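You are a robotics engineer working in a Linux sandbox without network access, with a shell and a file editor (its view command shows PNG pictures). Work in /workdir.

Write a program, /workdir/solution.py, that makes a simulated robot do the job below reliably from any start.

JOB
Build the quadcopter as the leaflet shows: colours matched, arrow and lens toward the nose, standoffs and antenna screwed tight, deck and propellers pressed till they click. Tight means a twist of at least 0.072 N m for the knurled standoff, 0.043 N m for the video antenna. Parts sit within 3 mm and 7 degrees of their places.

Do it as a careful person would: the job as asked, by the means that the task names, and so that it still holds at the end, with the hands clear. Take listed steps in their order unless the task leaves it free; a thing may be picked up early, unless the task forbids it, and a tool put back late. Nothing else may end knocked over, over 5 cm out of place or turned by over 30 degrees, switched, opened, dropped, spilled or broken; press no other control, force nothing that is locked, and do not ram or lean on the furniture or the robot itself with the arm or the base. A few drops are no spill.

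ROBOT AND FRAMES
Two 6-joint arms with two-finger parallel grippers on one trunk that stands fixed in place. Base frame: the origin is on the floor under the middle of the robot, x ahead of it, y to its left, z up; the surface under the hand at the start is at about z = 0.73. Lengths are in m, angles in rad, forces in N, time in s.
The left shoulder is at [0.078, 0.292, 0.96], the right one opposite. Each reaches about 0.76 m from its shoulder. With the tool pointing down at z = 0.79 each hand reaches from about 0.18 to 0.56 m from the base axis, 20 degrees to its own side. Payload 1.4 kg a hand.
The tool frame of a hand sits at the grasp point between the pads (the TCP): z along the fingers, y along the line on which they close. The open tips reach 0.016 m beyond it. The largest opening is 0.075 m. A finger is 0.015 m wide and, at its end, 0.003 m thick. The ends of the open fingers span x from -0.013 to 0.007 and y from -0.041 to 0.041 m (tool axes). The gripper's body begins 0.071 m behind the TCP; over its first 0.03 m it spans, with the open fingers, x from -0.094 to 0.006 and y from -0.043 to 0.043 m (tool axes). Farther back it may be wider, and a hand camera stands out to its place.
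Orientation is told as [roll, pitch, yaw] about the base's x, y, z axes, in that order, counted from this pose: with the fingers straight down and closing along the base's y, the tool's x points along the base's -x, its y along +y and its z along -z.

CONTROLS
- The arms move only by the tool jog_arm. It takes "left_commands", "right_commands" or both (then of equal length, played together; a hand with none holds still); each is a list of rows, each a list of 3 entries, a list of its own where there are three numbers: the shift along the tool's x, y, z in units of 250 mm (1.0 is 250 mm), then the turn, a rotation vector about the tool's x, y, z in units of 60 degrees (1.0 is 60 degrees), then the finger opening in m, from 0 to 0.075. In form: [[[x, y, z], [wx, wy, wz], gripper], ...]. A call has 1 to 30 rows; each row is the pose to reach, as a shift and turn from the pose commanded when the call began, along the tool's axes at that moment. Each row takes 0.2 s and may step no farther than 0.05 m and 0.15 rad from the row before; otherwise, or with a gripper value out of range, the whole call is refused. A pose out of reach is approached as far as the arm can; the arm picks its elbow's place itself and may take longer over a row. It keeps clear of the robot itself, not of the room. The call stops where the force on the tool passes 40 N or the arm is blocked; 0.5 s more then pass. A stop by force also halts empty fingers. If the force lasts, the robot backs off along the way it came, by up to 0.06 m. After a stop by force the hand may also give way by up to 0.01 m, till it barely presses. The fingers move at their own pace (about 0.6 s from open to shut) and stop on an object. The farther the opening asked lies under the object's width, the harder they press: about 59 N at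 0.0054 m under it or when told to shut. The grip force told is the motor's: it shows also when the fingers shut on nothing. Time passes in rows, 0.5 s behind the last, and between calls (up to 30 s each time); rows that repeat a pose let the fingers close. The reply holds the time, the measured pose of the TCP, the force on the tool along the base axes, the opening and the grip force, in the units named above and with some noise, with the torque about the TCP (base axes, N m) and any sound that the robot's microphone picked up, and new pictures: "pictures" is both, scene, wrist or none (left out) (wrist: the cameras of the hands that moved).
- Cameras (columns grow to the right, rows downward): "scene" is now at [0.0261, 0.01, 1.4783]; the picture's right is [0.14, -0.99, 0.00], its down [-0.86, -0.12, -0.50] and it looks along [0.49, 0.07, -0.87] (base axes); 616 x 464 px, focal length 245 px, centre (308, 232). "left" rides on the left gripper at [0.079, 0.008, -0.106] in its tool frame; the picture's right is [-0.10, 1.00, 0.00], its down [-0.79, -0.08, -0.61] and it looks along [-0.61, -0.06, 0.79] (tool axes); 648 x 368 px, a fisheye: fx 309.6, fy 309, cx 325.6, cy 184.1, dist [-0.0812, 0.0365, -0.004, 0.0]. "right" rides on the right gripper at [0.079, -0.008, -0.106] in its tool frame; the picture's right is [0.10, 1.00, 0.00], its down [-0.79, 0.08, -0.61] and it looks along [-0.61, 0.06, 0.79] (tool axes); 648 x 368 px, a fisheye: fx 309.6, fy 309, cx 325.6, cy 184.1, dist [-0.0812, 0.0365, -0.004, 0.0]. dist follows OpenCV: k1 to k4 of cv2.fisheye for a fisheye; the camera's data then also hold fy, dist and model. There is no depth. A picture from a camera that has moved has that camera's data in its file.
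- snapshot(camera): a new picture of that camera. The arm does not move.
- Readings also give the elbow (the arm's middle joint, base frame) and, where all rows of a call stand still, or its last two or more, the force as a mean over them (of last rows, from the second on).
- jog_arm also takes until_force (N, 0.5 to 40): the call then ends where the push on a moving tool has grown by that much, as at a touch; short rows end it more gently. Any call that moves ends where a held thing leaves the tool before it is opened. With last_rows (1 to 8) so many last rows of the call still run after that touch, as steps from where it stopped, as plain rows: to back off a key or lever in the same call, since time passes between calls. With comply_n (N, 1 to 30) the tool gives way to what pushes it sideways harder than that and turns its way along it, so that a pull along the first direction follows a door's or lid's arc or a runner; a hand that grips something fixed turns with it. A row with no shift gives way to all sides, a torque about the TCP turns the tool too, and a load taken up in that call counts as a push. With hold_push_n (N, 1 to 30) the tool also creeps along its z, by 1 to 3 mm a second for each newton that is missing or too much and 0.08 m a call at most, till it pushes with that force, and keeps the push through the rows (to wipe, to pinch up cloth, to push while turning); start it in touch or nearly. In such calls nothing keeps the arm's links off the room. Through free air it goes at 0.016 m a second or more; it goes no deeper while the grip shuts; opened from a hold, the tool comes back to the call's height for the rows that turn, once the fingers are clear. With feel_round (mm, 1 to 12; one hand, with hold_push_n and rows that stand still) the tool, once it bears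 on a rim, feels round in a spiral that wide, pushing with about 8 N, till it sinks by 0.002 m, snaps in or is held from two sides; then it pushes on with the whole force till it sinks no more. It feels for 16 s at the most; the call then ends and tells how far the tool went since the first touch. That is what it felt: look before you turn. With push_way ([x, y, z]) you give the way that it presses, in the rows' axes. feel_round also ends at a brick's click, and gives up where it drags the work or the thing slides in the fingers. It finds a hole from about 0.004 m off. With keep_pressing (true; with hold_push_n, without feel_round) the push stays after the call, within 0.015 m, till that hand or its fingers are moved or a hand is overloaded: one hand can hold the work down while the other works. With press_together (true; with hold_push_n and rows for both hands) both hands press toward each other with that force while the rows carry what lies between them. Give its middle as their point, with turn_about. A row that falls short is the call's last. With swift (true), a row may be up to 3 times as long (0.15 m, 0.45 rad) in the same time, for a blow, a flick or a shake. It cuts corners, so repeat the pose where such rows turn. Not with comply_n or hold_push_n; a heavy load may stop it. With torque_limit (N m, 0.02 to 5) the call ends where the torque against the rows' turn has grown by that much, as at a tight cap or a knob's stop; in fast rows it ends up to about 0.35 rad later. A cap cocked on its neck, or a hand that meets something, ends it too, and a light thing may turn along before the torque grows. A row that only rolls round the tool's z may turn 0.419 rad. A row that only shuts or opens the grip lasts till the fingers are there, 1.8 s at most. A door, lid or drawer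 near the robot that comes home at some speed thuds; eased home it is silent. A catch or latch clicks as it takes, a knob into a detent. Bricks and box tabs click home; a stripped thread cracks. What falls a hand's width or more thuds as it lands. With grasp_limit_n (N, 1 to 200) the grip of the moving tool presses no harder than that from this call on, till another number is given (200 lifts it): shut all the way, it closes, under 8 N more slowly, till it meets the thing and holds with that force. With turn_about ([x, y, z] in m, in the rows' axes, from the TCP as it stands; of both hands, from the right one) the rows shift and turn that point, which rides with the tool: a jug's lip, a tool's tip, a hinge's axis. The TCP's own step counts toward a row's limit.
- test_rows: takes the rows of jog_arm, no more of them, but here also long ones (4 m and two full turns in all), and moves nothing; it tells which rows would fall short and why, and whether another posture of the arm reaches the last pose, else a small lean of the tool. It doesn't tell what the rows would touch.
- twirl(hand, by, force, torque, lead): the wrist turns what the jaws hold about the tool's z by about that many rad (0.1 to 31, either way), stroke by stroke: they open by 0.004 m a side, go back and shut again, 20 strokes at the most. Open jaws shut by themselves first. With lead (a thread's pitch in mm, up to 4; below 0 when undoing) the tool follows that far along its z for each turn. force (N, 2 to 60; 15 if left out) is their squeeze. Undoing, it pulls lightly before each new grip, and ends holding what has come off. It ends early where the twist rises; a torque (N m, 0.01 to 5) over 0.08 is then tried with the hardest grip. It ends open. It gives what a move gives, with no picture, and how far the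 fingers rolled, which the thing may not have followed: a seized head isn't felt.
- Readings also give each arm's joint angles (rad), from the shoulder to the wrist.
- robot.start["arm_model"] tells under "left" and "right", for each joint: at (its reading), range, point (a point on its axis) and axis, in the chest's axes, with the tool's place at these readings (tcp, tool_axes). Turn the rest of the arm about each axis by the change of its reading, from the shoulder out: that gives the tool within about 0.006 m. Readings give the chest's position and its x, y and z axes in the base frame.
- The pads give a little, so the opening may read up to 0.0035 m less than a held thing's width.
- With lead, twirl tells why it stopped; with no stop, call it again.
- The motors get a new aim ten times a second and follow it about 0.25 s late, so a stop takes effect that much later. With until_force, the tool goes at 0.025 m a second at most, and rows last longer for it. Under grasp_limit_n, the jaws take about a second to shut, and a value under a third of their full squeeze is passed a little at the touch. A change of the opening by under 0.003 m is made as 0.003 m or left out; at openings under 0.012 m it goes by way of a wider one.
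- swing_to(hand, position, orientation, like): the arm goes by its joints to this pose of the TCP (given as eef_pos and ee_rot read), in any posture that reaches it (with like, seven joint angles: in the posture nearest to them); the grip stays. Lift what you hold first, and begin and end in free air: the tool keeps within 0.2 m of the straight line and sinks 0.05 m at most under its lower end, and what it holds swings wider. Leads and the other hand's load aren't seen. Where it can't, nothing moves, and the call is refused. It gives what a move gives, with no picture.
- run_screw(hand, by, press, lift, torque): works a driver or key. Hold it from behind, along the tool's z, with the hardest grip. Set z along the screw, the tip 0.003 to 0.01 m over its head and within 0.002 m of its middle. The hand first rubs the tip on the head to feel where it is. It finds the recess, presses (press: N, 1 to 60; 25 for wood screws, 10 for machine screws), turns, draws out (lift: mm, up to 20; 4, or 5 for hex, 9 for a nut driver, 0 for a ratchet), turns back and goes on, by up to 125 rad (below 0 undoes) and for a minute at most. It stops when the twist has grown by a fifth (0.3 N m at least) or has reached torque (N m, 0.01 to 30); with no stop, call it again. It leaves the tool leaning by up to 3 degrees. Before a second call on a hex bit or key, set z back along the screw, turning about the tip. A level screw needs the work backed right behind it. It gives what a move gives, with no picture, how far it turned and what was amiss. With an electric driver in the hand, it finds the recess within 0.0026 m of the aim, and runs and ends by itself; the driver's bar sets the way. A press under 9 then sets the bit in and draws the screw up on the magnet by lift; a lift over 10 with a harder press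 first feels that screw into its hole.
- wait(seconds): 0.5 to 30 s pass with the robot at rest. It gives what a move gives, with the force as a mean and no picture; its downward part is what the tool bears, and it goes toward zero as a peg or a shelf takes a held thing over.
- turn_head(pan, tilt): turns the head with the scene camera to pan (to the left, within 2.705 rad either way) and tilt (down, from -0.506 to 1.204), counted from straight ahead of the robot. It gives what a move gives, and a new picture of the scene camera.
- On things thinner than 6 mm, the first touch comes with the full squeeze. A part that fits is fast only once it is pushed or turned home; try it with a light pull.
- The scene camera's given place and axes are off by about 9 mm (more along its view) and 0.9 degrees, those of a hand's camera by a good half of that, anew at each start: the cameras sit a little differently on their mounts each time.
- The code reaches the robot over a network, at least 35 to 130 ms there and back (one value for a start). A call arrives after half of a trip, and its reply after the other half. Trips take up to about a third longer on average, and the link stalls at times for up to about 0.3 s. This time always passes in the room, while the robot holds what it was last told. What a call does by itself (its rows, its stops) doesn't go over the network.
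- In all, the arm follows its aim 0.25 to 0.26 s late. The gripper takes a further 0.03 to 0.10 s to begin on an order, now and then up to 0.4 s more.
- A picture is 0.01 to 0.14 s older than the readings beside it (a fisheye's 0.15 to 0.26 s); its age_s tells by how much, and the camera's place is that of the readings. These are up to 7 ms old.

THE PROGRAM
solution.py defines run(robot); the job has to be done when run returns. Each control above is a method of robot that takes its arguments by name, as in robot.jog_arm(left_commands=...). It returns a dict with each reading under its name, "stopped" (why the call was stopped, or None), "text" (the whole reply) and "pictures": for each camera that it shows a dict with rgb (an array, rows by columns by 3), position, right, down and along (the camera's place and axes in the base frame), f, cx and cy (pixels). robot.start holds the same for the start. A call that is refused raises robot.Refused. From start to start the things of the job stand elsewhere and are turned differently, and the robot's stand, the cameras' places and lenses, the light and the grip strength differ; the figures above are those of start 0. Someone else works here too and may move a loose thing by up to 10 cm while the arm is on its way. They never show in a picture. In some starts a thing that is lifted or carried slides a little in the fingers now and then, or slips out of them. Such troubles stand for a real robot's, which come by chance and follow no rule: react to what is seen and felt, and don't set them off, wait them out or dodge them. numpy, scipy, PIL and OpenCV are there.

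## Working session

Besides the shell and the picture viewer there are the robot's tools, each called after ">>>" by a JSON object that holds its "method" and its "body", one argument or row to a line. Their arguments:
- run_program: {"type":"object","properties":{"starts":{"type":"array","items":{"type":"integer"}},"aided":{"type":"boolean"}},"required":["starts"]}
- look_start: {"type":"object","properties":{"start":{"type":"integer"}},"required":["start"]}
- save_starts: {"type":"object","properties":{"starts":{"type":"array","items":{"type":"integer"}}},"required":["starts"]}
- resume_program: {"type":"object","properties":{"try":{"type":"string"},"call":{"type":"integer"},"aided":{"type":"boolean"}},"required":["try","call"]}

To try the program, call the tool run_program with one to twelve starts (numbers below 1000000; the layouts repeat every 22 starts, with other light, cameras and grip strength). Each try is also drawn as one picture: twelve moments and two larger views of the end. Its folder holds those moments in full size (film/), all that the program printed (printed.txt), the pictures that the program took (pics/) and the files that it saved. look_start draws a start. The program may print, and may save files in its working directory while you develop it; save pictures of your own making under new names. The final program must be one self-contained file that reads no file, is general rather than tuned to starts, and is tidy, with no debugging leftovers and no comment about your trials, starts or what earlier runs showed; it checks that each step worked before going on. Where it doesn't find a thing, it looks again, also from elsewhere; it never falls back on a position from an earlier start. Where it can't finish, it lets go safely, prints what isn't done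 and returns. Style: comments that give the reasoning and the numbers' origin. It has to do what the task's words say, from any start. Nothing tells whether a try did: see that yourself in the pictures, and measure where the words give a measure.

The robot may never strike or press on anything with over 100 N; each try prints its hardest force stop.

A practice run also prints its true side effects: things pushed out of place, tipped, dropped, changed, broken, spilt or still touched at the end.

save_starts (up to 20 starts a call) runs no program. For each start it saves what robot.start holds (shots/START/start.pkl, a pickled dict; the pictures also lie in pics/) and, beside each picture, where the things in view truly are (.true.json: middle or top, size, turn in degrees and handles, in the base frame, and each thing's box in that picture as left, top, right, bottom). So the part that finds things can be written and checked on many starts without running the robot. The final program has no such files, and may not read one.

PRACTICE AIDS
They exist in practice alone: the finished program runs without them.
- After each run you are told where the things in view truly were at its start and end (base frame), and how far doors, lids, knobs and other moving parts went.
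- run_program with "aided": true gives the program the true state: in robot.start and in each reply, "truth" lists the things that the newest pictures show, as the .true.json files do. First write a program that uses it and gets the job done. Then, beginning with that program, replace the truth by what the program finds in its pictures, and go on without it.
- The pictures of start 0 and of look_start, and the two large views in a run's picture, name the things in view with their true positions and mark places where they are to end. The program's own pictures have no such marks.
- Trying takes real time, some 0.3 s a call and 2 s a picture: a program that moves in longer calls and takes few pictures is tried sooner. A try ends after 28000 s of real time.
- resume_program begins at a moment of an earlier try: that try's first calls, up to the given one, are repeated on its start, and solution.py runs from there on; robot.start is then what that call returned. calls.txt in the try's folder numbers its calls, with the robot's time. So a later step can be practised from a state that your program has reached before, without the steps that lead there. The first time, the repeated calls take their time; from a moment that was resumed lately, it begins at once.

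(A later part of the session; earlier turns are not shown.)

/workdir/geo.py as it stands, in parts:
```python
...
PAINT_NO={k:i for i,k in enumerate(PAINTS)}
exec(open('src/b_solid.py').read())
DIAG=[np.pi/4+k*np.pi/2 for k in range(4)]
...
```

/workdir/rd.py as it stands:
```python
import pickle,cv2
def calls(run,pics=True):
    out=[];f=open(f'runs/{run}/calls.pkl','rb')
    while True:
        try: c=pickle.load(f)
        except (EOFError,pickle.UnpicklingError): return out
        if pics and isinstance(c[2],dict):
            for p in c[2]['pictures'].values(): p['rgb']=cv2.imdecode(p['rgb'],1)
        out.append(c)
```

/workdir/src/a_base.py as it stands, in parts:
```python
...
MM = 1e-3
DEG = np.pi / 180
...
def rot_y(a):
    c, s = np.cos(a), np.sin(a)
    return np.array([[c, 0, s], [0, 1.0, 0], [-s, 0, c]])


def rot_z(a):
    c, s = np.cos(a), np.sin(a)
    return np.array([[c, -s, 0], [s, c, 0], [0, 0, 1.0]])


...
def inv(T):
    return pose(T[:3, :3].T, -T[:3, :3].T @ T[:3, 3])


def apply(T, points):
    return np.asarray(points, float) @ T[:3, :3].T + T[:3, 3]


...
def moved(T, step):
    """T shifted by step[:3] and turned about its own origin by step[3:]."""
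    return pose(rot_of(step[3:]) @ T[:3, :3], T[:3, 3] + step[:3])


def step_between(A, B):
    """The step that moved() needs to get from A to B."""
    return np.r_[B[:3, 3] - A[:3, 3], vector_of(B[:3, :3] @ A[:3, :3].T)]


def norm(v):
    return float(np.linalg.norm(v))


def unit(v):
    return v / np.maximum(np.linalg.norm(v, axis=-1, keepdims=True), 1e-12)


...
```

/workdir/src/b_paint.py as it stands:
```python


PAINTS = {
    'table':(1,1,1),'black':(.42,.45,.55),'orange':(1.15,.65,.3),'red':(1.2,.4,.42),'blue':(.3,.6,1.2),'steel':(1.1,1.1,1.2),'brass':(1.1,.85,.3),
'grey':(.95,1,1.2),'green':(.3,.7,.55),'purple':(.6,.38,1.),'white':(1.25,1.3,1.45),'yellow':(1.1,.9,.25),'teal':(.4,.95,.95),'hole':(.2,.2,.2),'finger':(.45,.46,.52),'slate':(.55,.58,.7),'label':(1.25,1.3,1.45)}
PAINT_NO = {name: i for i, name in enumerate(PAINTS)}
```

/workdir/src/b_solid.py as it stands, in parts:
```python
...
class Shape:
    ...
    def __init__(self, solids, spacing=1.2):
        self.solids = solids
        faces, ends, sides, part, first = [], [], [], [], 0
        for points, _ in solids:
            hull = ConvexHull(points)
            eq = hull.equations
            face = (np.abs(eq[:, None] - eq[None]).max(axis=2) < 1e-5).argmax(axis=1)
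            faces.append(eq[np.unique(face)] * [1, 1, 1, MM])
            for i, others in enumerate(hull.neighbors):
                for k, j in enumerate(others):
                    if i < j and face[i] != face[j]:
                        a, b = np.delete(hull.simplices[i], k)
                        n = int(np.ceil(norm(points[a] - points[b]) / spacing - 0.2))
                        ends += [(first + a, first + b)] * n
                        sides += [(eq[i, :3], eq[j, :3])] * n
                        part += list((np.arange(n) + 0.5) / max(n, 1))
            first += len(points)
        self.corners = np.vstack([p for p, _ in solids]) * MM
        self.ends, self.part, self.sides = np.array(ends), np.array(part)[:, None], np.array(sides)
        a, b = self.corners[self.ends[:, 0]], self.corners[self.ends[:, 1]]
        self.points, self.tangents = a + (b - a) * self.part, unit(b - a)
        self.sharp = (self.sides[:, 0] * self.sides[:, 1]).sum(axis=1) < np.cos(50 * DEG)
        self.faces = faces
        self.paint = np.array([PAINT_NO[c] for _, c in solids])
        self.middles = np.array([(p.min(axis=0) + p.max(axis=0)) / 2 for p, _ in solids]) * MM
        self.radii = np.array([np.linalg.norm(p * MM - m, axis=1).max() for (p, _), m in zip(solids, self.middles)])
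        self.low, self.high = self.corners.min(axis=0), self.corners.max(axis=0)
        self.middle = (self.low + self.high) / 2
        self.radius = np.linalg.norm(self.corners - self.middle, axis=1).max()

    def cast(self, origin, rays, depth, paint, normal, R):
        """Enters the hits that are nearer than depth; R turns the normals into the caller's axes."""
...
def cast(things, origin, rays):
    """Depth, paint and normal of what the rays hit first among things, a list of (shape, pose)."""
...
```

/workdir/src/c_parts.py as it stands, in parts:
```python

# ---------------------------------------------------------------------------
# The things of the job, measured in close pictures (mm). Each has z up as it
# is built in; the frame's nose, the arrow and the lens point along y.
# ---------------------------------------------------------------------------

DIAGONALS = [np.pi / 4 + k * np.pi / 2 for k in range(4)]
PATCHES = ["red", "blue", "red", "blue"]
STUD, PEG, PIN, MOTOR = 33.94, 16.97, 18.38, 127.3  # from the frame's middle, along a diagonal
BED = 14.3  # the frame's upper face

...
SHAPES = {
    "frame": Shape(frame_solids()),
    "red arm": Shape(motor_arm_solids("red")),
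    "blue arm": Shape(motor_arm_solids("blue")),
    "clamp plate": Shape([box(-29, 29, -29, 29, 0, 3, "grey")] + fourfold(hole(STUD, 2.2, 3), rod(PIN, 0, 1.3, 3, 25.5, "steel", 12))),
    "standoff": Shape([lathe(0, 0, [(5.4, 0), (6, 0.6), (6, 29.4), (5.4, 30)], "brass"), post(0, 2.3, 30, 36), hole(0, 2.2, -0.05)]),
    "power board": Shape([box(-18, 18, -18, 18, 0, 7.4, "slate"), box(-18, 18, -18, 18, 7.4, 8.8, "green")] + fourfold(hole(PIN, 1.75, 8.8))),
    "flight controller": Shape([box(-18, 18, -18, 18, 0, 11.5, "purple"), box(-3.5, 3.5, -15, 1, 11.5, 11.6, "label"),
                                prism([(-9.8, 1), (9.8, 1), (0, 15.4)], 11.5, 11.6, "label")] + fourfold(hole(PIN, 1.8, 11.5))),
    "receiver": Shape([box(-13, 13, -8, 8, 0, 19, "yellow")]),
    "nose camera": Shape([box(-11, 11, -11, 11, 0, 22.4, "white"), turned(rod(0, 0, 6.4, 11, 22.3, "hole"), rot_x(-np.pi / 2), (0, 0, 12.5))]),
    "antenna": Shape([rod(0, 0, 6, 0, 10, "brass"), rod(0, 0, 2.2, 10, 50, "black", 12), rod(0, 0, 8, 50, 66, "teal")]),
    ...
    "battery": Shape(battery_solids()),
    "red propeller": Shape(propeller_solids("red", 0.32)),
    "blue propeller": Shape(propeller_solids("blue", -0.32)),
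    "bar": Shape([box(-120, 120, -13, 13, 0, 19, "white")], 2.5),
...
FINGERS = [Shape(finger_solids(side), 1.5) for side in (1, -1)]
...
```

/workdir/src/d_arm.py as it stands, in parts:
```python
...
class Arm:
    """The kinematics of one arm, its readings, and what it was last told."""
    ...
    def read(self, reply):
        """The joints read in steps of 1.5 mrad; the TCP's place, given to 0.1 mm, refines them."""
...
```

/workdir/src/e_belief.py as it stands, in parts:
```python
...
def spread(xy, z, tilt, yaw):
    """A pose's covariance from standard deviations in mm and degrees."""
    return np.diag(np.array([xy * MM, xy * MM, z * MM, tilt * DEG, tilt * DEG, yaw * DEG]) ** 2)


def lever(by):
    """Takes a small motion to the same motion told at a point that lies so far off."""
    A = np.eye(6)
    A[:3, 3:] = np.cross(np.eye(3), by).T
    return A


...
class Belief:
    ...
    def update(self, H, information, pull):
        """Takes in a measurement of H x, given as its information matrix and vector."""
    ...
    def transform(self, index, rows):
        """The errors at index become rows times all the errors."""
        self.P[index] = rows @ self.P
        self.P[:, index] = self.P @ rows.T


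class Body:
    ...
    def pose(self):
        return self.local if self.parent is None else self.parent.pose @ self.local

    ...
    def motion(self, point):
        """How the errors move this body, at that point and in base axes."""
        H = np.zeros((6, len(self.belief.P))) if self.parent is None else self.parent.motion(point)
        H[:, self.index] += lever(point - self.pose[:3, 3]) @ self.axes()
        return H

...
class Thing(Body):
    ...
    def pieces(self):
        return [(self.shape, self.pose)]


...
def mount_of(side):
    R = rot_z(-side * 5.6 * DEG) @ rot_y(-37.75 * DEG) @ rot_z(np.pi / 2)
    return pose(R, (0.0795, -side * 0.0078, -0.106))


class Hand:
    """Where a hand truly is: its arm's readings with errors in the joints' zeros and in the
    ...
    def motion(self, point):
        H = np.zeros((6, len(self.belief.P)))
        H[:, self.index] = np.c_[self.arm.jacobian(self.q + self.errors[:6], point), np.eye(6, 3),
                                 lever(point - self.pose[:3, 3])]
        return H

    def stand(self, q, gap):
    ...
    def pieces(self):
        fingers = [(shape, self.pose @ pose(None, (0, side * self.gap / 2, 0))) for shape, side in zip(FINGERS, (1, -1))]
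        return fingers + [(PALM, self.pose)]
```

```bash
cd /workdir; python3 - <<'E'
s=open('src/b_solid.py').read()
s=s.replace('''        self.corners = np.vstack([p for p, _ in solids]) * MM
        self.ends, self.part, self.sides = np.array(ends), np.array(part)[:, None], np.array(sides)
''','''        self.corners = np.vstack([p for p, _ in solids]) * MM
        self.ends, self.part, self.sides = np.array(ends), np.array(part)[:, None], np.array(sides)
        # Any share of the points, taken by rank, lies evenly along the edges.
        self.spacing, self.rank = spacing * MM, np.arange(len(ends)) * 0.618034 % 1
''')
open('src/b_solid.py','w').write(s)
N={'table':(1,1,1),'black':(.42,.45,.55),'orange':(1.15,.65,.3),'red':(1.2,.4,.42),'blue':(.3,.6,1.2),'steel':(1.1,1.1,1.2),'brass':(1.1,.85,.3),
'grey':(.95,1,1.2),'green':(.3,.7,.55),'purple':(.6,.38,1.),'white':(1.25,1.3,1.45),'yellow':(1.1,.9,.25),'teal':(.4,.95,.95),'hole':(.2,.2,.22),'finger':(.4,.41,.46),'slate':(.55,.58,.7),'label':(1.25,1.3,1.45)}
import numpy as np
o='''

# ---------------------------------------------------------------------------
# Colours relative to the table's: log brightness of upper and of side faces and
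# its spread; hue as red - green and green - blue, and its spread along and across.
# ---------------------------------------------------------------------------

PAINTS = {
'''
for k,(r,g,b) in N.items():
    m=(r+g+b)/3;a,c=(r-g)/(m+.25),(g-b)/(m+.25);n=np.hypot(a,c)
    o+='    "%s": (%.2f, %.2f, %.2f, %.3f, %.3f, %.3f, %.3f),\n'%(k,np.log(m+.05),np.log(m*.7+.05),.1 if k=='table' else .25,a,c,.03+.2*n,.03+.08*n)
o+='}\nPAINT_NO = {name: i for i, name in enumerate(PAINTS)}\n'
open('src/b_paint.py','w').write(o)
E
cat > src/f_see.py <<'E'


# ---------------------------------------------------------------------------
# Pictures, and fitting a shape's edges to them.
# ---------------------------------------------------------------------------

TONES = np.array(list(PAINTS.values()))
SHARPEN_HUE = np.array([1, 2, 2], np.float32)  # hue tells things apart better than brightness: shadows lack it


class Lens:
    """A fisheye after OpenCV's model."""

    def __init__(self, data):
        self.f, self.centre, self.k = np.array([data["f"], data["fy"]]), np.array([data["cx"], data["cy"]]), data["dist"]
        self.rows, self.columns = data["rgb"].shape[:2]
        self.grid = np.stack(np.meshgrid(np.arange(2, self.columns, 4), np.arange(2, self.rows, 4)), axis=-1) - 0.5
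        flat = (self.grid - self.centre) / self.f
        angles = np.linspace(0, 1.5, 200)
        off = np.interp(np.linalg.norm(flat, axis=2), self.bent(angles), angles)[..., None]
        self.rays = np.concatenate([unit(flat) * np.sin(off), np.cos(off)], axis=2)

    def bent(self, t):
        return t * (1 + t * t * (self.k[0] + t * t * (self.k[1] + t * t * self.k[2])))

    def project(self, P):
        r = np.hypot(P[..., 0], P[..., 1]) + 1e-12
        return P[..., :2] * (self.bent(np.minimum(np.arctan2(r, P[..., 2]), 1.5)) / r)[..., None] * self.f + self.centre

    def shows(self, uv):
        """Some lenses draw a dark circle just beyond 305 px."""
        return (np.abs(uv[..., 1] - self.rows / 2) < self.rows / 2 - 3) & (np.linalg.norm(uv - self.centre, axis=-1) < 305)


def sample(image, uv, how=cv2.INTER_LINEAR):
    uv = uv.astype(np.float32)
    return cv2.remap(image, uv[..., 0], uv[..., 1], how, borderMode=cv2.BORDER_REPLICATE)


def opponent(rgb):
    return cv2.transform(rgb, np.array([[1 / 3, 1 / 3, 1 / 3], [1, -1, 0], [0, 1, -1]], np.float32))


class Picture:
    """A hand camera's picture, with its colours relative to the table's around each pixel."""

    def __init__(self, hand, data):
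        self.hand, self.q, self.gap = hand, hand.q, hand.gap
        self.rgb, self.lens = data["rgb"], Lens(data)
        self.small = cv2.resize(self.rgb.astype(np.float32), self.lens.grid.shape[1::-1], interpolation=cv2.INTER_AREA) + 1
        self.masks = {}
        self.recall()

    def recall(self):
        """Sets the belief's hand where it was for this picture."""
        self.hand.stand(self.q, self.gap)
        self.camera = self.hand.camera.pose
        self.eye, self.back = self.camera[:3, 3], inv(self.camera)

    def project(self, points):
        return self.lens.project(apply(self.back, points))

    def covered(self, pieces):
        """Where these pieces are in the picture."""
        mask = np.zeros(self.rgb.shape[:2], np.uint8)
        for shape, T in pieces:
            for hull in shape.hulls:
                P = apply(self.back @ T, hull)
                P = P[P[:, 2] > 0.3 * np.linalg.norm(P, axis=1)]
                if len(P) > 2:
                    cv2.fillConvexPoly(mask, cv2.convexHull(np.rint(self.lens.project(P)).astype(np.int32)), 1)
        return mask

    def bare(self, near, far, wide):
        """Which cells of the small picture look past the hand at that part of the table."""
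        rays = self.lens.rays @ self.camera[:3, :3].T
        at = self.eye + rays * ((self.eye[2] - TABLE) / np.maximum(-rays[..., 2:], 1e-3))
        hand = cv2.dilate(self.covered(self.hand.pieces())[2::4, 2::4], np.ones((3, 3), np.uint8))
        return (hand == 0) & self.lens.shows(self.lens.grid) & (at[..., 0] > near) & (at[..., 0] < far) & (np.abs(at[..., 1]) < wide)

    def develop(self):
        """Evens out colour cast, exposure and soft shadows by the pixels of the table's hue."""
        small = opponent(self.small / self.hand.white)
        level = np.log(small[..., 0])
        weight = self.bare(0.15, 0.95, 0.6) * np.exp(-(np.hypot(small[..., 1], small[..., 2]) / small[..., 0] / 0.045) ** 2) + 1e-6
        order = np.argsort(level, axis=None)
        field = level.flat[order[np.searchsorted(np.cumsum(weight.flat[order]), weight.sum() / 2)]]
        for reach, tolerance in ((14, 0.45), (5, 0.25)):
            w = weight * np.exp(-((level - field) / tolerance) ** 2 / 2)
            field = field + cv2.GaussianBlur(w * (level - field), (0, 0), reach) / (cv2.GaussianBlur(w, (0, 0), reach) + 0.02)
        field = cv2.resize(np.exp(field).astype(np.float32), self.rgb.shape[1::-1])
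        colour = opponent(self.rgb / self.hand.white / field[..., None])
        self.colour = np.dstack([cv2.GaussianBlur(colour[..., 0], (0, 0), 0.6), cv2.GaussianBlur(colour[..., 1:], (0, 0), 0.9)])
        self.level = np.log(self.colour[..., 0] + 0.05)
        self.hue = self.colour[..., 1:] / (self.colour[..., :1] + 0.25)
        self.bare_odds = self.density(0)
        return self

    def density(self, paint):
        top, side, sd, a, b, along, across = TONES[paint].astype(np.float32)
        turn = np.arctan2(b, a)
        off = cv2.transform(self.hue, np.c_[rot_z(-turn)[:2, :2], [-np.hypot(a, b), 0]] / [[along], [across]])
        light = (self.level - np.clip(self.level, min(top, side), max(top, side))) / sd
        return (1 + (light ** 2 + off[..., 0] ** 2 + off[..., 1] ** 2) / 8) ** -5.5 / ((sd + abs(top - side) / 2.5) * along * across)

    def likeness(self, paint):
        """How surely each pixel has that paint rather than the table's or some other, from 0 to 1."""
        if paint not in self.masks:
            odds = self.density(paint)
            self.masks[paint] = odds / (odds + (2 * self.bare_odds if paint else 0) + 6)
        return self.masks[paint]


def tone(paint, normal):
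    """The colour expected of a face, and its spread."""
    top, side, sd, a, b, along, across = TONES[paint].T
    level = np.exp(np.where(paint == 0, top, side + (top - side) * np.clip(normal[:, 2], 0, 1)))
    return np.c_[level - 0.05, a * (level + 0.2), b * (level + 0.2)], np.c_[sd * level, along * (level + 0.2), along * (level + 0.2)]


class Outline:
    """The edges of some pieces that a picture should show, as points about 3 px apart."""

    def __init__(self, picture, pieces, others, apart=3.0):
        f = picture.lens.f[0]
        points, normals = [], []
        for shape, T in pieces:
            P = apply(T, shape.points)
            distance = np.linalg.norm(P - picture.eye, axis=1)
            ray = (P - picture.eye) / distance[:, None]
            facing = np.einsum("nkj,nj->nk", shape.sides, ray @ T[:3, :3]) < 0
            across = np.cross(ray, shape.tangents @ T[:3, :3].T)
            length = np.linalg.norm(across, axis=1)
            keep = ((facing[:, 0] != facing[:, 1]) | (shape.sharp & facing[:, 0])) & (length > 0.25)
            keep &= shape.rank < shape.spacing * length * f / distance / apart
            points.append(P[keep])
            normals.append(across[keep] / length[keep, None])
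        P, across = np.vstack(points), np.vstack(normals)
        keep = picture.lens.shows(picture.project(P))
        P, across = P[keep], across[keep]
        distance = np.linalg.norm(P - picture.eye, axis=1)
        ray = (P - picture.eye) / distance[:, None]
        # Rays to either side tell which paints meet at each point, and whether it is hidden.
        self.steps = np.array([0, -0.9, 0.9, -2.5, 2.5])
        rays = unit(ray + across * self.steps[:, None, None] / f).reshape(-1, 3)
        own = cast(pieces, picture.eye, rays)
        rest = cast(others, picture.eye, rays)
        mine = own[0] < rest[0]
        depth, paint = (np.where(mine, a, b).reshape(5, -1) for a, b in zip(own[:2], rest[:2]))
        normal = np.where(mine[:, None], own[2], rest[2]).reshape(5, -1, 3)
        differ = (paint[1] != paint[2]) | (((normal[1] * normal[2]).sum(axis=1) < 0.7) & (paint[1] != PAINT_NO["finger"]))
        keep = (depth[0] > distance - 0.0004) & differ & mine.reshape(5, -1)[1:3].any(axis=0)
        self.points, self.paint, self.mine = P[keep], paint[:, keep], mine.reshape(5, -1)[:, keep]
        self.gain = across[keep] * f / distance[keep, None]
        self.uv = picture.project(self.points)
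        self.way = picture.project(self.points + across[keep] * distance[keep, None] / f) - self.uv
        (a, da), (b, db) = tone(paint[1, keep], normal[1, keep]), tone(paint[2, keep], normal[2, keep])
        self.contrast, self.doubt = b - a, np.hypot(da, db) + 0.02

    def __len__(self):
        return len(self.points)

    def slopes(self, centre):
        """Pixels across each edge for a small motion told at centre."""
        return np.c_[self.gain, np.cross(self.points - centre, self.gain)]

    def scan(self, picture, reach):
        """Looks along each point's normal for steps in colour of the kind expected there."""
        offsets = np.arange(-reach - 1, reach + 1.01, 0.5)
        colour = sample(picture.colour, self.uv[:, None] + self.way[:, None] * offsets[:, None], cv2.INTER_CUBIC)
        step = colour[:, 4:] - colour[:, :-4]
        size = np.linalg.norm(step * SHARPEN_HUE, axis=2)
        seen, due = step / self.doubt[:, None], (self.contrast / self.doubt)[:, None]
        share = np.clip((seen * due).sum(axis=2) / ((due * due).sum(axis=2) + 1e-6), 0.3, 1.1)
        odd = ((seen - share[..., None] * due) ** 2).sum(axis=2) / share ** 2
        low, mid, high = size[:, :-2], size[:, 1:-1], size[:, 2:]
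        self.offsets = offsets[3:-3] + np.clip(0.25 * (low - high) / np.minimum(low - 2 * mid + high, -1e-6), -0.25, 0.25)
        self.worth = ((mid >= low) & (mid > high)) * mid ** 2 / (mid ** 2 + 0.09 ** 2) * (0.05 + 0.95 / (1 + (odd[:, 1:-1] / 6) ** 2))
        self.brighter = np.sign(step[:, 1:-1, 0])

    def nearest(self, expected, sigma):
        """The best step near the expected offsets: where it is, its weight, and on which side it is brighter."""
        worth = self.worth * np.exp(-0.5 * ((self.offsets - expected[:, None]) / sigma) ** 2)
        best = np.arange(len(self)), worth.argmax(axis=1)
        return self.offsets[best], worth[best], self.brighter[best]

    def agreement(self, picture, shifts):
        """How well the paints beside the edges agree with the picture, for each shift in pixels."""
        score, total = np.zeros(len(shifts)), 1e-9
        for own in (True, False):
            for paint in np.unique(self.paint[3:][self.mine[3:] == own]):
                k, i = np.nonzero((self.paint[3:] == paint) & (self.mine[3:] == own))
                uv = (self.uv[i] + self.way[i] * self.steps[3 + k, None])[::len(i) // 80 + 1]
                weight = np.sqrt(len(i)) * (1 if own else 0.6)
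                score += weight * sample(picture.likeness(paint), uv + shifts[:, None]).mean(axis=1)
                total += weight
        return score / total


class Fit:
    """The pose of a rigid set of pieces in one picture, sought from T within the covariance S."""

    def __init__(self, picture, pieces, others, T, S):
        self.quality = self.support = self.paints = 0.0
        self.count, self.pose = 0, T
        local = [(shape, inv(T) @ where) for shape, where in pieces]

        def outline(apart=3.0):
            return Outline(picture, [(shape, self.pose @ where) for shape, where in local], others, apart)

        edges = outline()
        if len(edges) < 10:
            return
        J = edges.slopes(T[:3, 3])
        doubt = np.sqrt(np.percentile(((J @ S) * J).sum(axis=1), 80))
        if doubt > 1.5:
            self.pose = self.slid(picture, edges, S)
        prior = np.linalg.inv(S + spread(0.2, 0.2, 0.2, 0.2))
        rounds = [(4, 3, 2.2), (2.2, 1.6, 1.2)] if doubt > 1.5 else [(2.2, 1.6, 1.2)]
        for sigmas in rounds + [(1.2, 0.9, 0.8, 0.8)]:
            edges = outline()
            if len(edges) < 10:
                return
            edges.scan(picture, int(2 * sigmas[0] + 2))
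            J, before, x = edges.slopes(self.pose[:3, 3]), step_between(T, self.pose), np.zeros(6)
            for sigma in sigmas:
                offset, weight, brighter = edges.nearest(J @ x, sigma)
                # Blur in a picture with gamma moves all edges a little toward their dark or bright side.
                K = np.c_[J, brighter]
                A, b = (K.T * weight) @ K / (0.7 * sigma) ** 2, (K.T * weight) @ offset / (0.7 * sigma) ** 2
                A[6, 6] += 1 / 0.2 ** 2
                self.bias = b[6] / A[6, 6]
                A, b = A[:6, :6] - np.outer(A[:6, 6], A[:6, 6]) / A[6, 6], b[:6] - A[:6, 6] * b[6] / A[6, 6]
                x = np.linalg.solve(A + prior, b - prior @ before)
            self.pose = moved(self.pose, x)
        self.information, self.pull = A, b + A @ before
        self.count, self.edges = len(edges), edges
        self.support = float(edges.nearest(J @ x, 1.0)[1].mean())
        self.paints = float(edges.agreement(picture, np.zeros((1, 2)))[0])
        self.quality = np.sqrt(self.support * self.paints)

    def slid(self, picture, edges, S):
        """The pose after the likeliest shift across the line of sight."""
        middle = edges.points.mean(axis=0)
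        flow = (picture.project(middle + np.eye(3) * 1e-4) - picture.project(middle)).T @ lever(middle - self.pose[:3, 3])[:3] / 1e-4
        C = flow @ S @ flow.T
        reach = min(3 * np.sqrt(C.diagonal().max()), 60)
        shifts = np.stack(np.meshgrid(*[np.linspace(-reach, reach, 2 * int(reach / 2.5) + 3)] * 2), axis=-1).reshape(-1, 2)
        cost = ((shifts @ np.linalg.inv(C)) * shifts).sum(axis=1)
        shifts, cost = shifts[cost < 11], cost[cost < 11]
        best = shifts[np.argmax(edges.agreement(picture, shifts) - 0.006 * cost)]
        return moved(self.pose, S @ flow.T @ np.linalg.solve(C, best))
E
python3 - <<'E'
s=open('src/b_solid.py').read()
s=s.replace('''        self.faces = faces
''','''        self.faces = faces
        owner = np.repeat(np.arange(len(solids)), [len(p) for p, _ in solids])
        self.hulls = [np.vstack([self.corners[owner == k], self.points[(owner[self.ends[:, 0]] == k) & (self.rank < 0.06)]])
                      for k in range(len(solids))]
''')
open('src/b_solid.py','w').write(s)
E
cat > dev.py <<'E'
import glob,json,time,pickle,sys
SRC=sorted(glob.glob('/workdir/src/*.py'))
for _f in SRC: exec(compile(open(_f).read(),_f,'exec'))
from rd import calls
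np.set_printoptions(precision=2,suppress=True,linewidth=190)
SC=np.repeat([MM,DEG],3)
NAMES={'quadcopter frame':'frame','red motor arm':'red arm','blue motor arm':'blue arm','arm clamp plate':'clamp plate','green power board':'power board','radio receiver':'receiver','small flight battery':'battery','knurled standoff':'standoff'}
def truth(s):
    seen={}
    for c in ('scene','left','right'):
        for t in json.load(open(f'shots/{s%22}/pics/000_{c}.true.json'))['things']: seen[(t['name'],tuple(t['centre']))]=t
    out=[]
    for t in seen.values():
        k=NAMES.get(t['name'],t['name']);R=rot_z(t['yaw']*DEG)
        if k.endswith(' arm'): R=R@rot_y(-t['tilt']*DEG)
        if k=='standoff': R=None
        if R is not None: out.append((k,pose(R,t['centre'])@pose(None,-SHAPES[k].middle),t['tilt'] not in(0,8)))
    return out
def mont(ims,cols,name='v/a.png',size=None):
    if size: ims=[cv2.resize(np.ascontiguousarray(i),(size,size),interpolation=cv2.INTER_AREA) for i in ims]
    ims=list(ims)
    while len(ims)%cols: ims.append(np.zeros_like(ims[0]))
    cv2.imwrite(name,np.vstack([np.hstack(ims[k:k+cols]) for k in range(0,len(ims),cols)]))
def overlay(pic,uv,text='',sc=4,size=260,half=None):
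    c=((uv.min(0)+uv.max(0))/2).astype(int);h=min(290,half or int((uv.max(0)-uv.min(0)).max()/2+10))
    im=np.pad(pic.rgb[:,:,::-1],((300,300),(300,300),(0,0)))[c[1]-h+300:c[1]+h+300,c[0]-h+300:c[0]+h+300];sc=size*2/(2*h)
    im=cv2.resize((255*(im/255.)**.7).astype(np.uint8),(size*2,size*2),interpolation=cv2.INTER_CUBIC)
    for p in (uv-c+h+.5)*sc-.5: cv2.circle(im,(int(round(p[0]*16)),int(round(p[1]*16))),26,(0,255,0),-1,cv2.LINE_AA,4)
    im=np.ascontiguousarray(cv2.resize(im,(size,size),interpolation=cv2.INTER_AREA)[::-1,::-1]);cv2.putText(im,text,(3,14),0,.45,(0,255,255),1);return im
E
cat > boot.py <<'E'
exec(open('dev.py').read())
def relative(pic,body,T):
    return body.motion(T[:3,3])-pic.hand.camera.motion(T[:3,3])
def take(B,pic,H,fit):
    d=fit.edges.points.mean(0)-pic.eye;F=spread(.1,.1,.25,.25);F[:3,:3]+=np.outer(d,d)*.004**2
    A=np.linalg.inv(np.eye(6)+fit.information@F);B.update(H,A@fit.information,A@fit.pull);pic.recall()
def survey(s,run='007'):
    C=calls(f'{run}_start{s}');B=Belief();H={n:Hand(B,Arm(n,C[0][2])) for n in('left','right')};pics=[]
    for c in C[1:9]:
        for n,h in H.items():
            h.arm.read(c[2]);h.stand(h.arm.q,h.arm.gap);pics.append(Picture(h,c[2]['pictures'][n]))
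    for h in H.values():
        px=[]
        for p in pics:
            if p.hand is h: p.recall();px.append(p.small[p.bare(.33,.62,.42)])
        px=np.vstack(px);h.white=np.median(px/px.mean(1,keepdims=True),0).astype(np.float32)
    for p in pics: p.recall();p.develop()
    for p in pics[:8]:
        p.recall();h=p.hand;T=h.pose;Hm=relative(p,h,T);f=Fit(p,h.pieces()[:2],h.pieces()[2:],T,Hm@B.P@Hm.T+spread(.5,.5,.1,.1))
        if f.support>.4: take(B,p,Hm,f)
        p.ff=f
    return B,H,pics
def track(B,pics,things,minq=.45,maxd=.48):
    out=[]
    for t in things:
        for p in sorted(pics,key=lambda p:norm(p.eye-t.middle)):
            p.recall()
            if norm(p.eye-t.middle)>maxd or not p.lens.shows(p.project(t.middle)) or p.covered(p.hand.pieces())[tuple(np.rint(p.project(t.middle)).astype(int)[::-1])]: continue
            T=t.pose;Hm=relative(p,t,T);S=Hm@B.P@Hm.T+spread(.5,.5,.3,.3)
            f=Fit(p,t.pieces(),p.hand.pieces()+[x for o in things if o is not t and norm(o.middle-t.middle)<.15 for x in o.pieces()],T,S)
            if f.quality>minq: take(B,p,Hm,f)
            if f.count: out.append((t,p,f,step_between(T,f.pose)))
    return out
ORDER=['flight controller','power board','receiver','battery','frame','red propeller','blue propeller','red arm','blue arm','nose camera','clamp plate']
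def known(B,s): return [Thing(B,k,T,spread(.6,.4,2 if 'prop' in k else .5,.5)) for k,T,lean in sorted(truth(s),key=lambda t:ORDER.index(t[0])) if not lean]
E
cat >> src/c_parts.py <<'E'
for _finger in FINGERS:  # only the free ends are true enough to be fitted
    _finger.rank[(_finger.points[:, 2] < -0.05) | (_finger.points[:, 0] < -0.04)] = np.inf
E
cat > t.py <<'E'
exec(open('boot.py').read())
s=4;t0=time.time()
B,H,pics=survey(s);print(time.time()-t0,[(round(p.ff.support,2),round(p.ff.paints,2)) for p in pics[:8]])
for h in H.values(): print(step_between(mount_of(h.arm.side),h.camera.local)/SC)
things=known(B,s);R=track(B,pics,things);print(time.time()-t0,len(R))
for h in H.values(): print(h.errors[:6]/DEG,h.errors[6:9]/MM,step_between(mount_of(h.arm.side),h.camera.local)/SC)
for t in things: print(t.kind,' '.join('%.2f/%.2f'%(f.support,f.paints) for a,p,f,x in R if a is t))
mont([overlay(p,p.ff.edges.uv,size=230) for p in pics[:2]]+[overlay(p,f.edges.uv,'%.2f %.2f'%(f.support,f.paints),size=230) for t,p,f,x in R[::len(R)//22][:22]],6)
E
python3 t.py
```

```text
15.378719806671143 [(0.82, 0.94), (0.72, 0.84), (0.85, 0.97), (0.69, 0.86), (0.71, 0.89), (0.6, 0.81), (0.65, 0.87), (0.63, 0.78)]
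[ 3.98  2.58 -5.69 -0.29 -0.53  0.1 ]
[-3.69 -3.3  -0.02 -0.29 -0.29 -0.52]
19.930118560791016 50
[-0.72  0.59 -0.86  1.8  -3.02  0.3 ] [ 3.68  3.73 -0.34] [ 4.24  2.5  -5.51 -0.31 -0.67  0.07]
[ 0.58  0.27 -0.89  1.25  0.14 -2.6 ] [0.79 1.21 0.02] [-3.85 -3.58 -0.09 -0.38 -0.21 -0.58]
flight controller 0.61/0.71 0.59/0.68 0.62/0.70 0.55/0.76
power board 0.42/0.61 0.38/0.54 0.29/0.62 0.30/0.50
receiver 0.65/0.89 0.69/0.93 0.70/0.91
battery 0.78/0.85
frame 0.57/0.72 0.52/0.64 0.47/0.64 0.55/0.71 0.49/0.69
red propeller 0.86/0.92 0.82/0.91 0.64/0.70
red propeller 0.75/0.89 0.78/0.89 0.83/0.91 0.82/0.88
blue propeller 0.79/0.89 0.75/0.84
blue propeller 
red arm 0.58/0.76 0.55/0.75 0.59/0.74 0.55/0.69
red arm 0.50/0.77 0.51/0.77 0.53/0.75 0.54/0.76 0.44/0.69
blue arm 0.61/0.84 0.67/0.80 0.60/0.82
blue arm 0.73/0.86 0.67/0.81 0.68/0.82 0.60/0.82
nose camera 0.78/0.82 0.69/0.70 0.57/0.74 0.72/0.73
clamp plate 0.46/0.70 0.55/0.71 0.48/0.70 0.48/0.71
```

View /workdir/v/a.png

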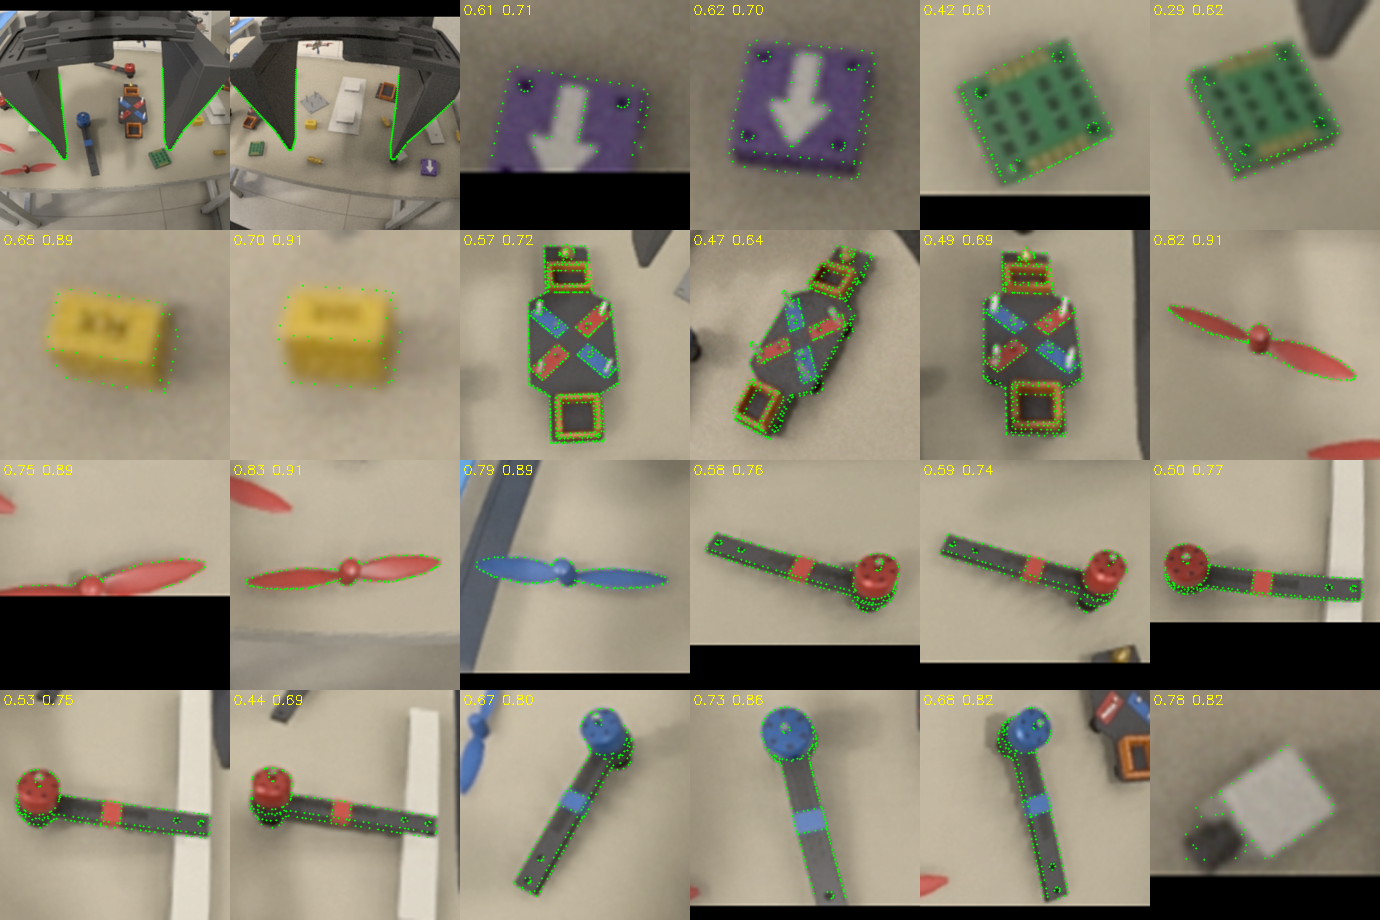

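```bash
cd /workdir && ls && wc -l src/*.py
```

```text
boot.py
crop.py
dev.py
ex1.py
ex2.py
fing.py
fitp.py
geo.py
grid.py
kerr.py
kin0.py
lib0.py
lst.py
meas.py
mont.py
pics
rd.py
rec.py
runs
shots
solution.py
src
start0
t.py
v
   91 src/a_base.py
   27 src/b_paint.py
  100 src/b_solid.py
   97 src/c_parts.py
  112 src/d_arm.py
  163 src/e_belief.py
  252 src/f_see.py
  842 total
```

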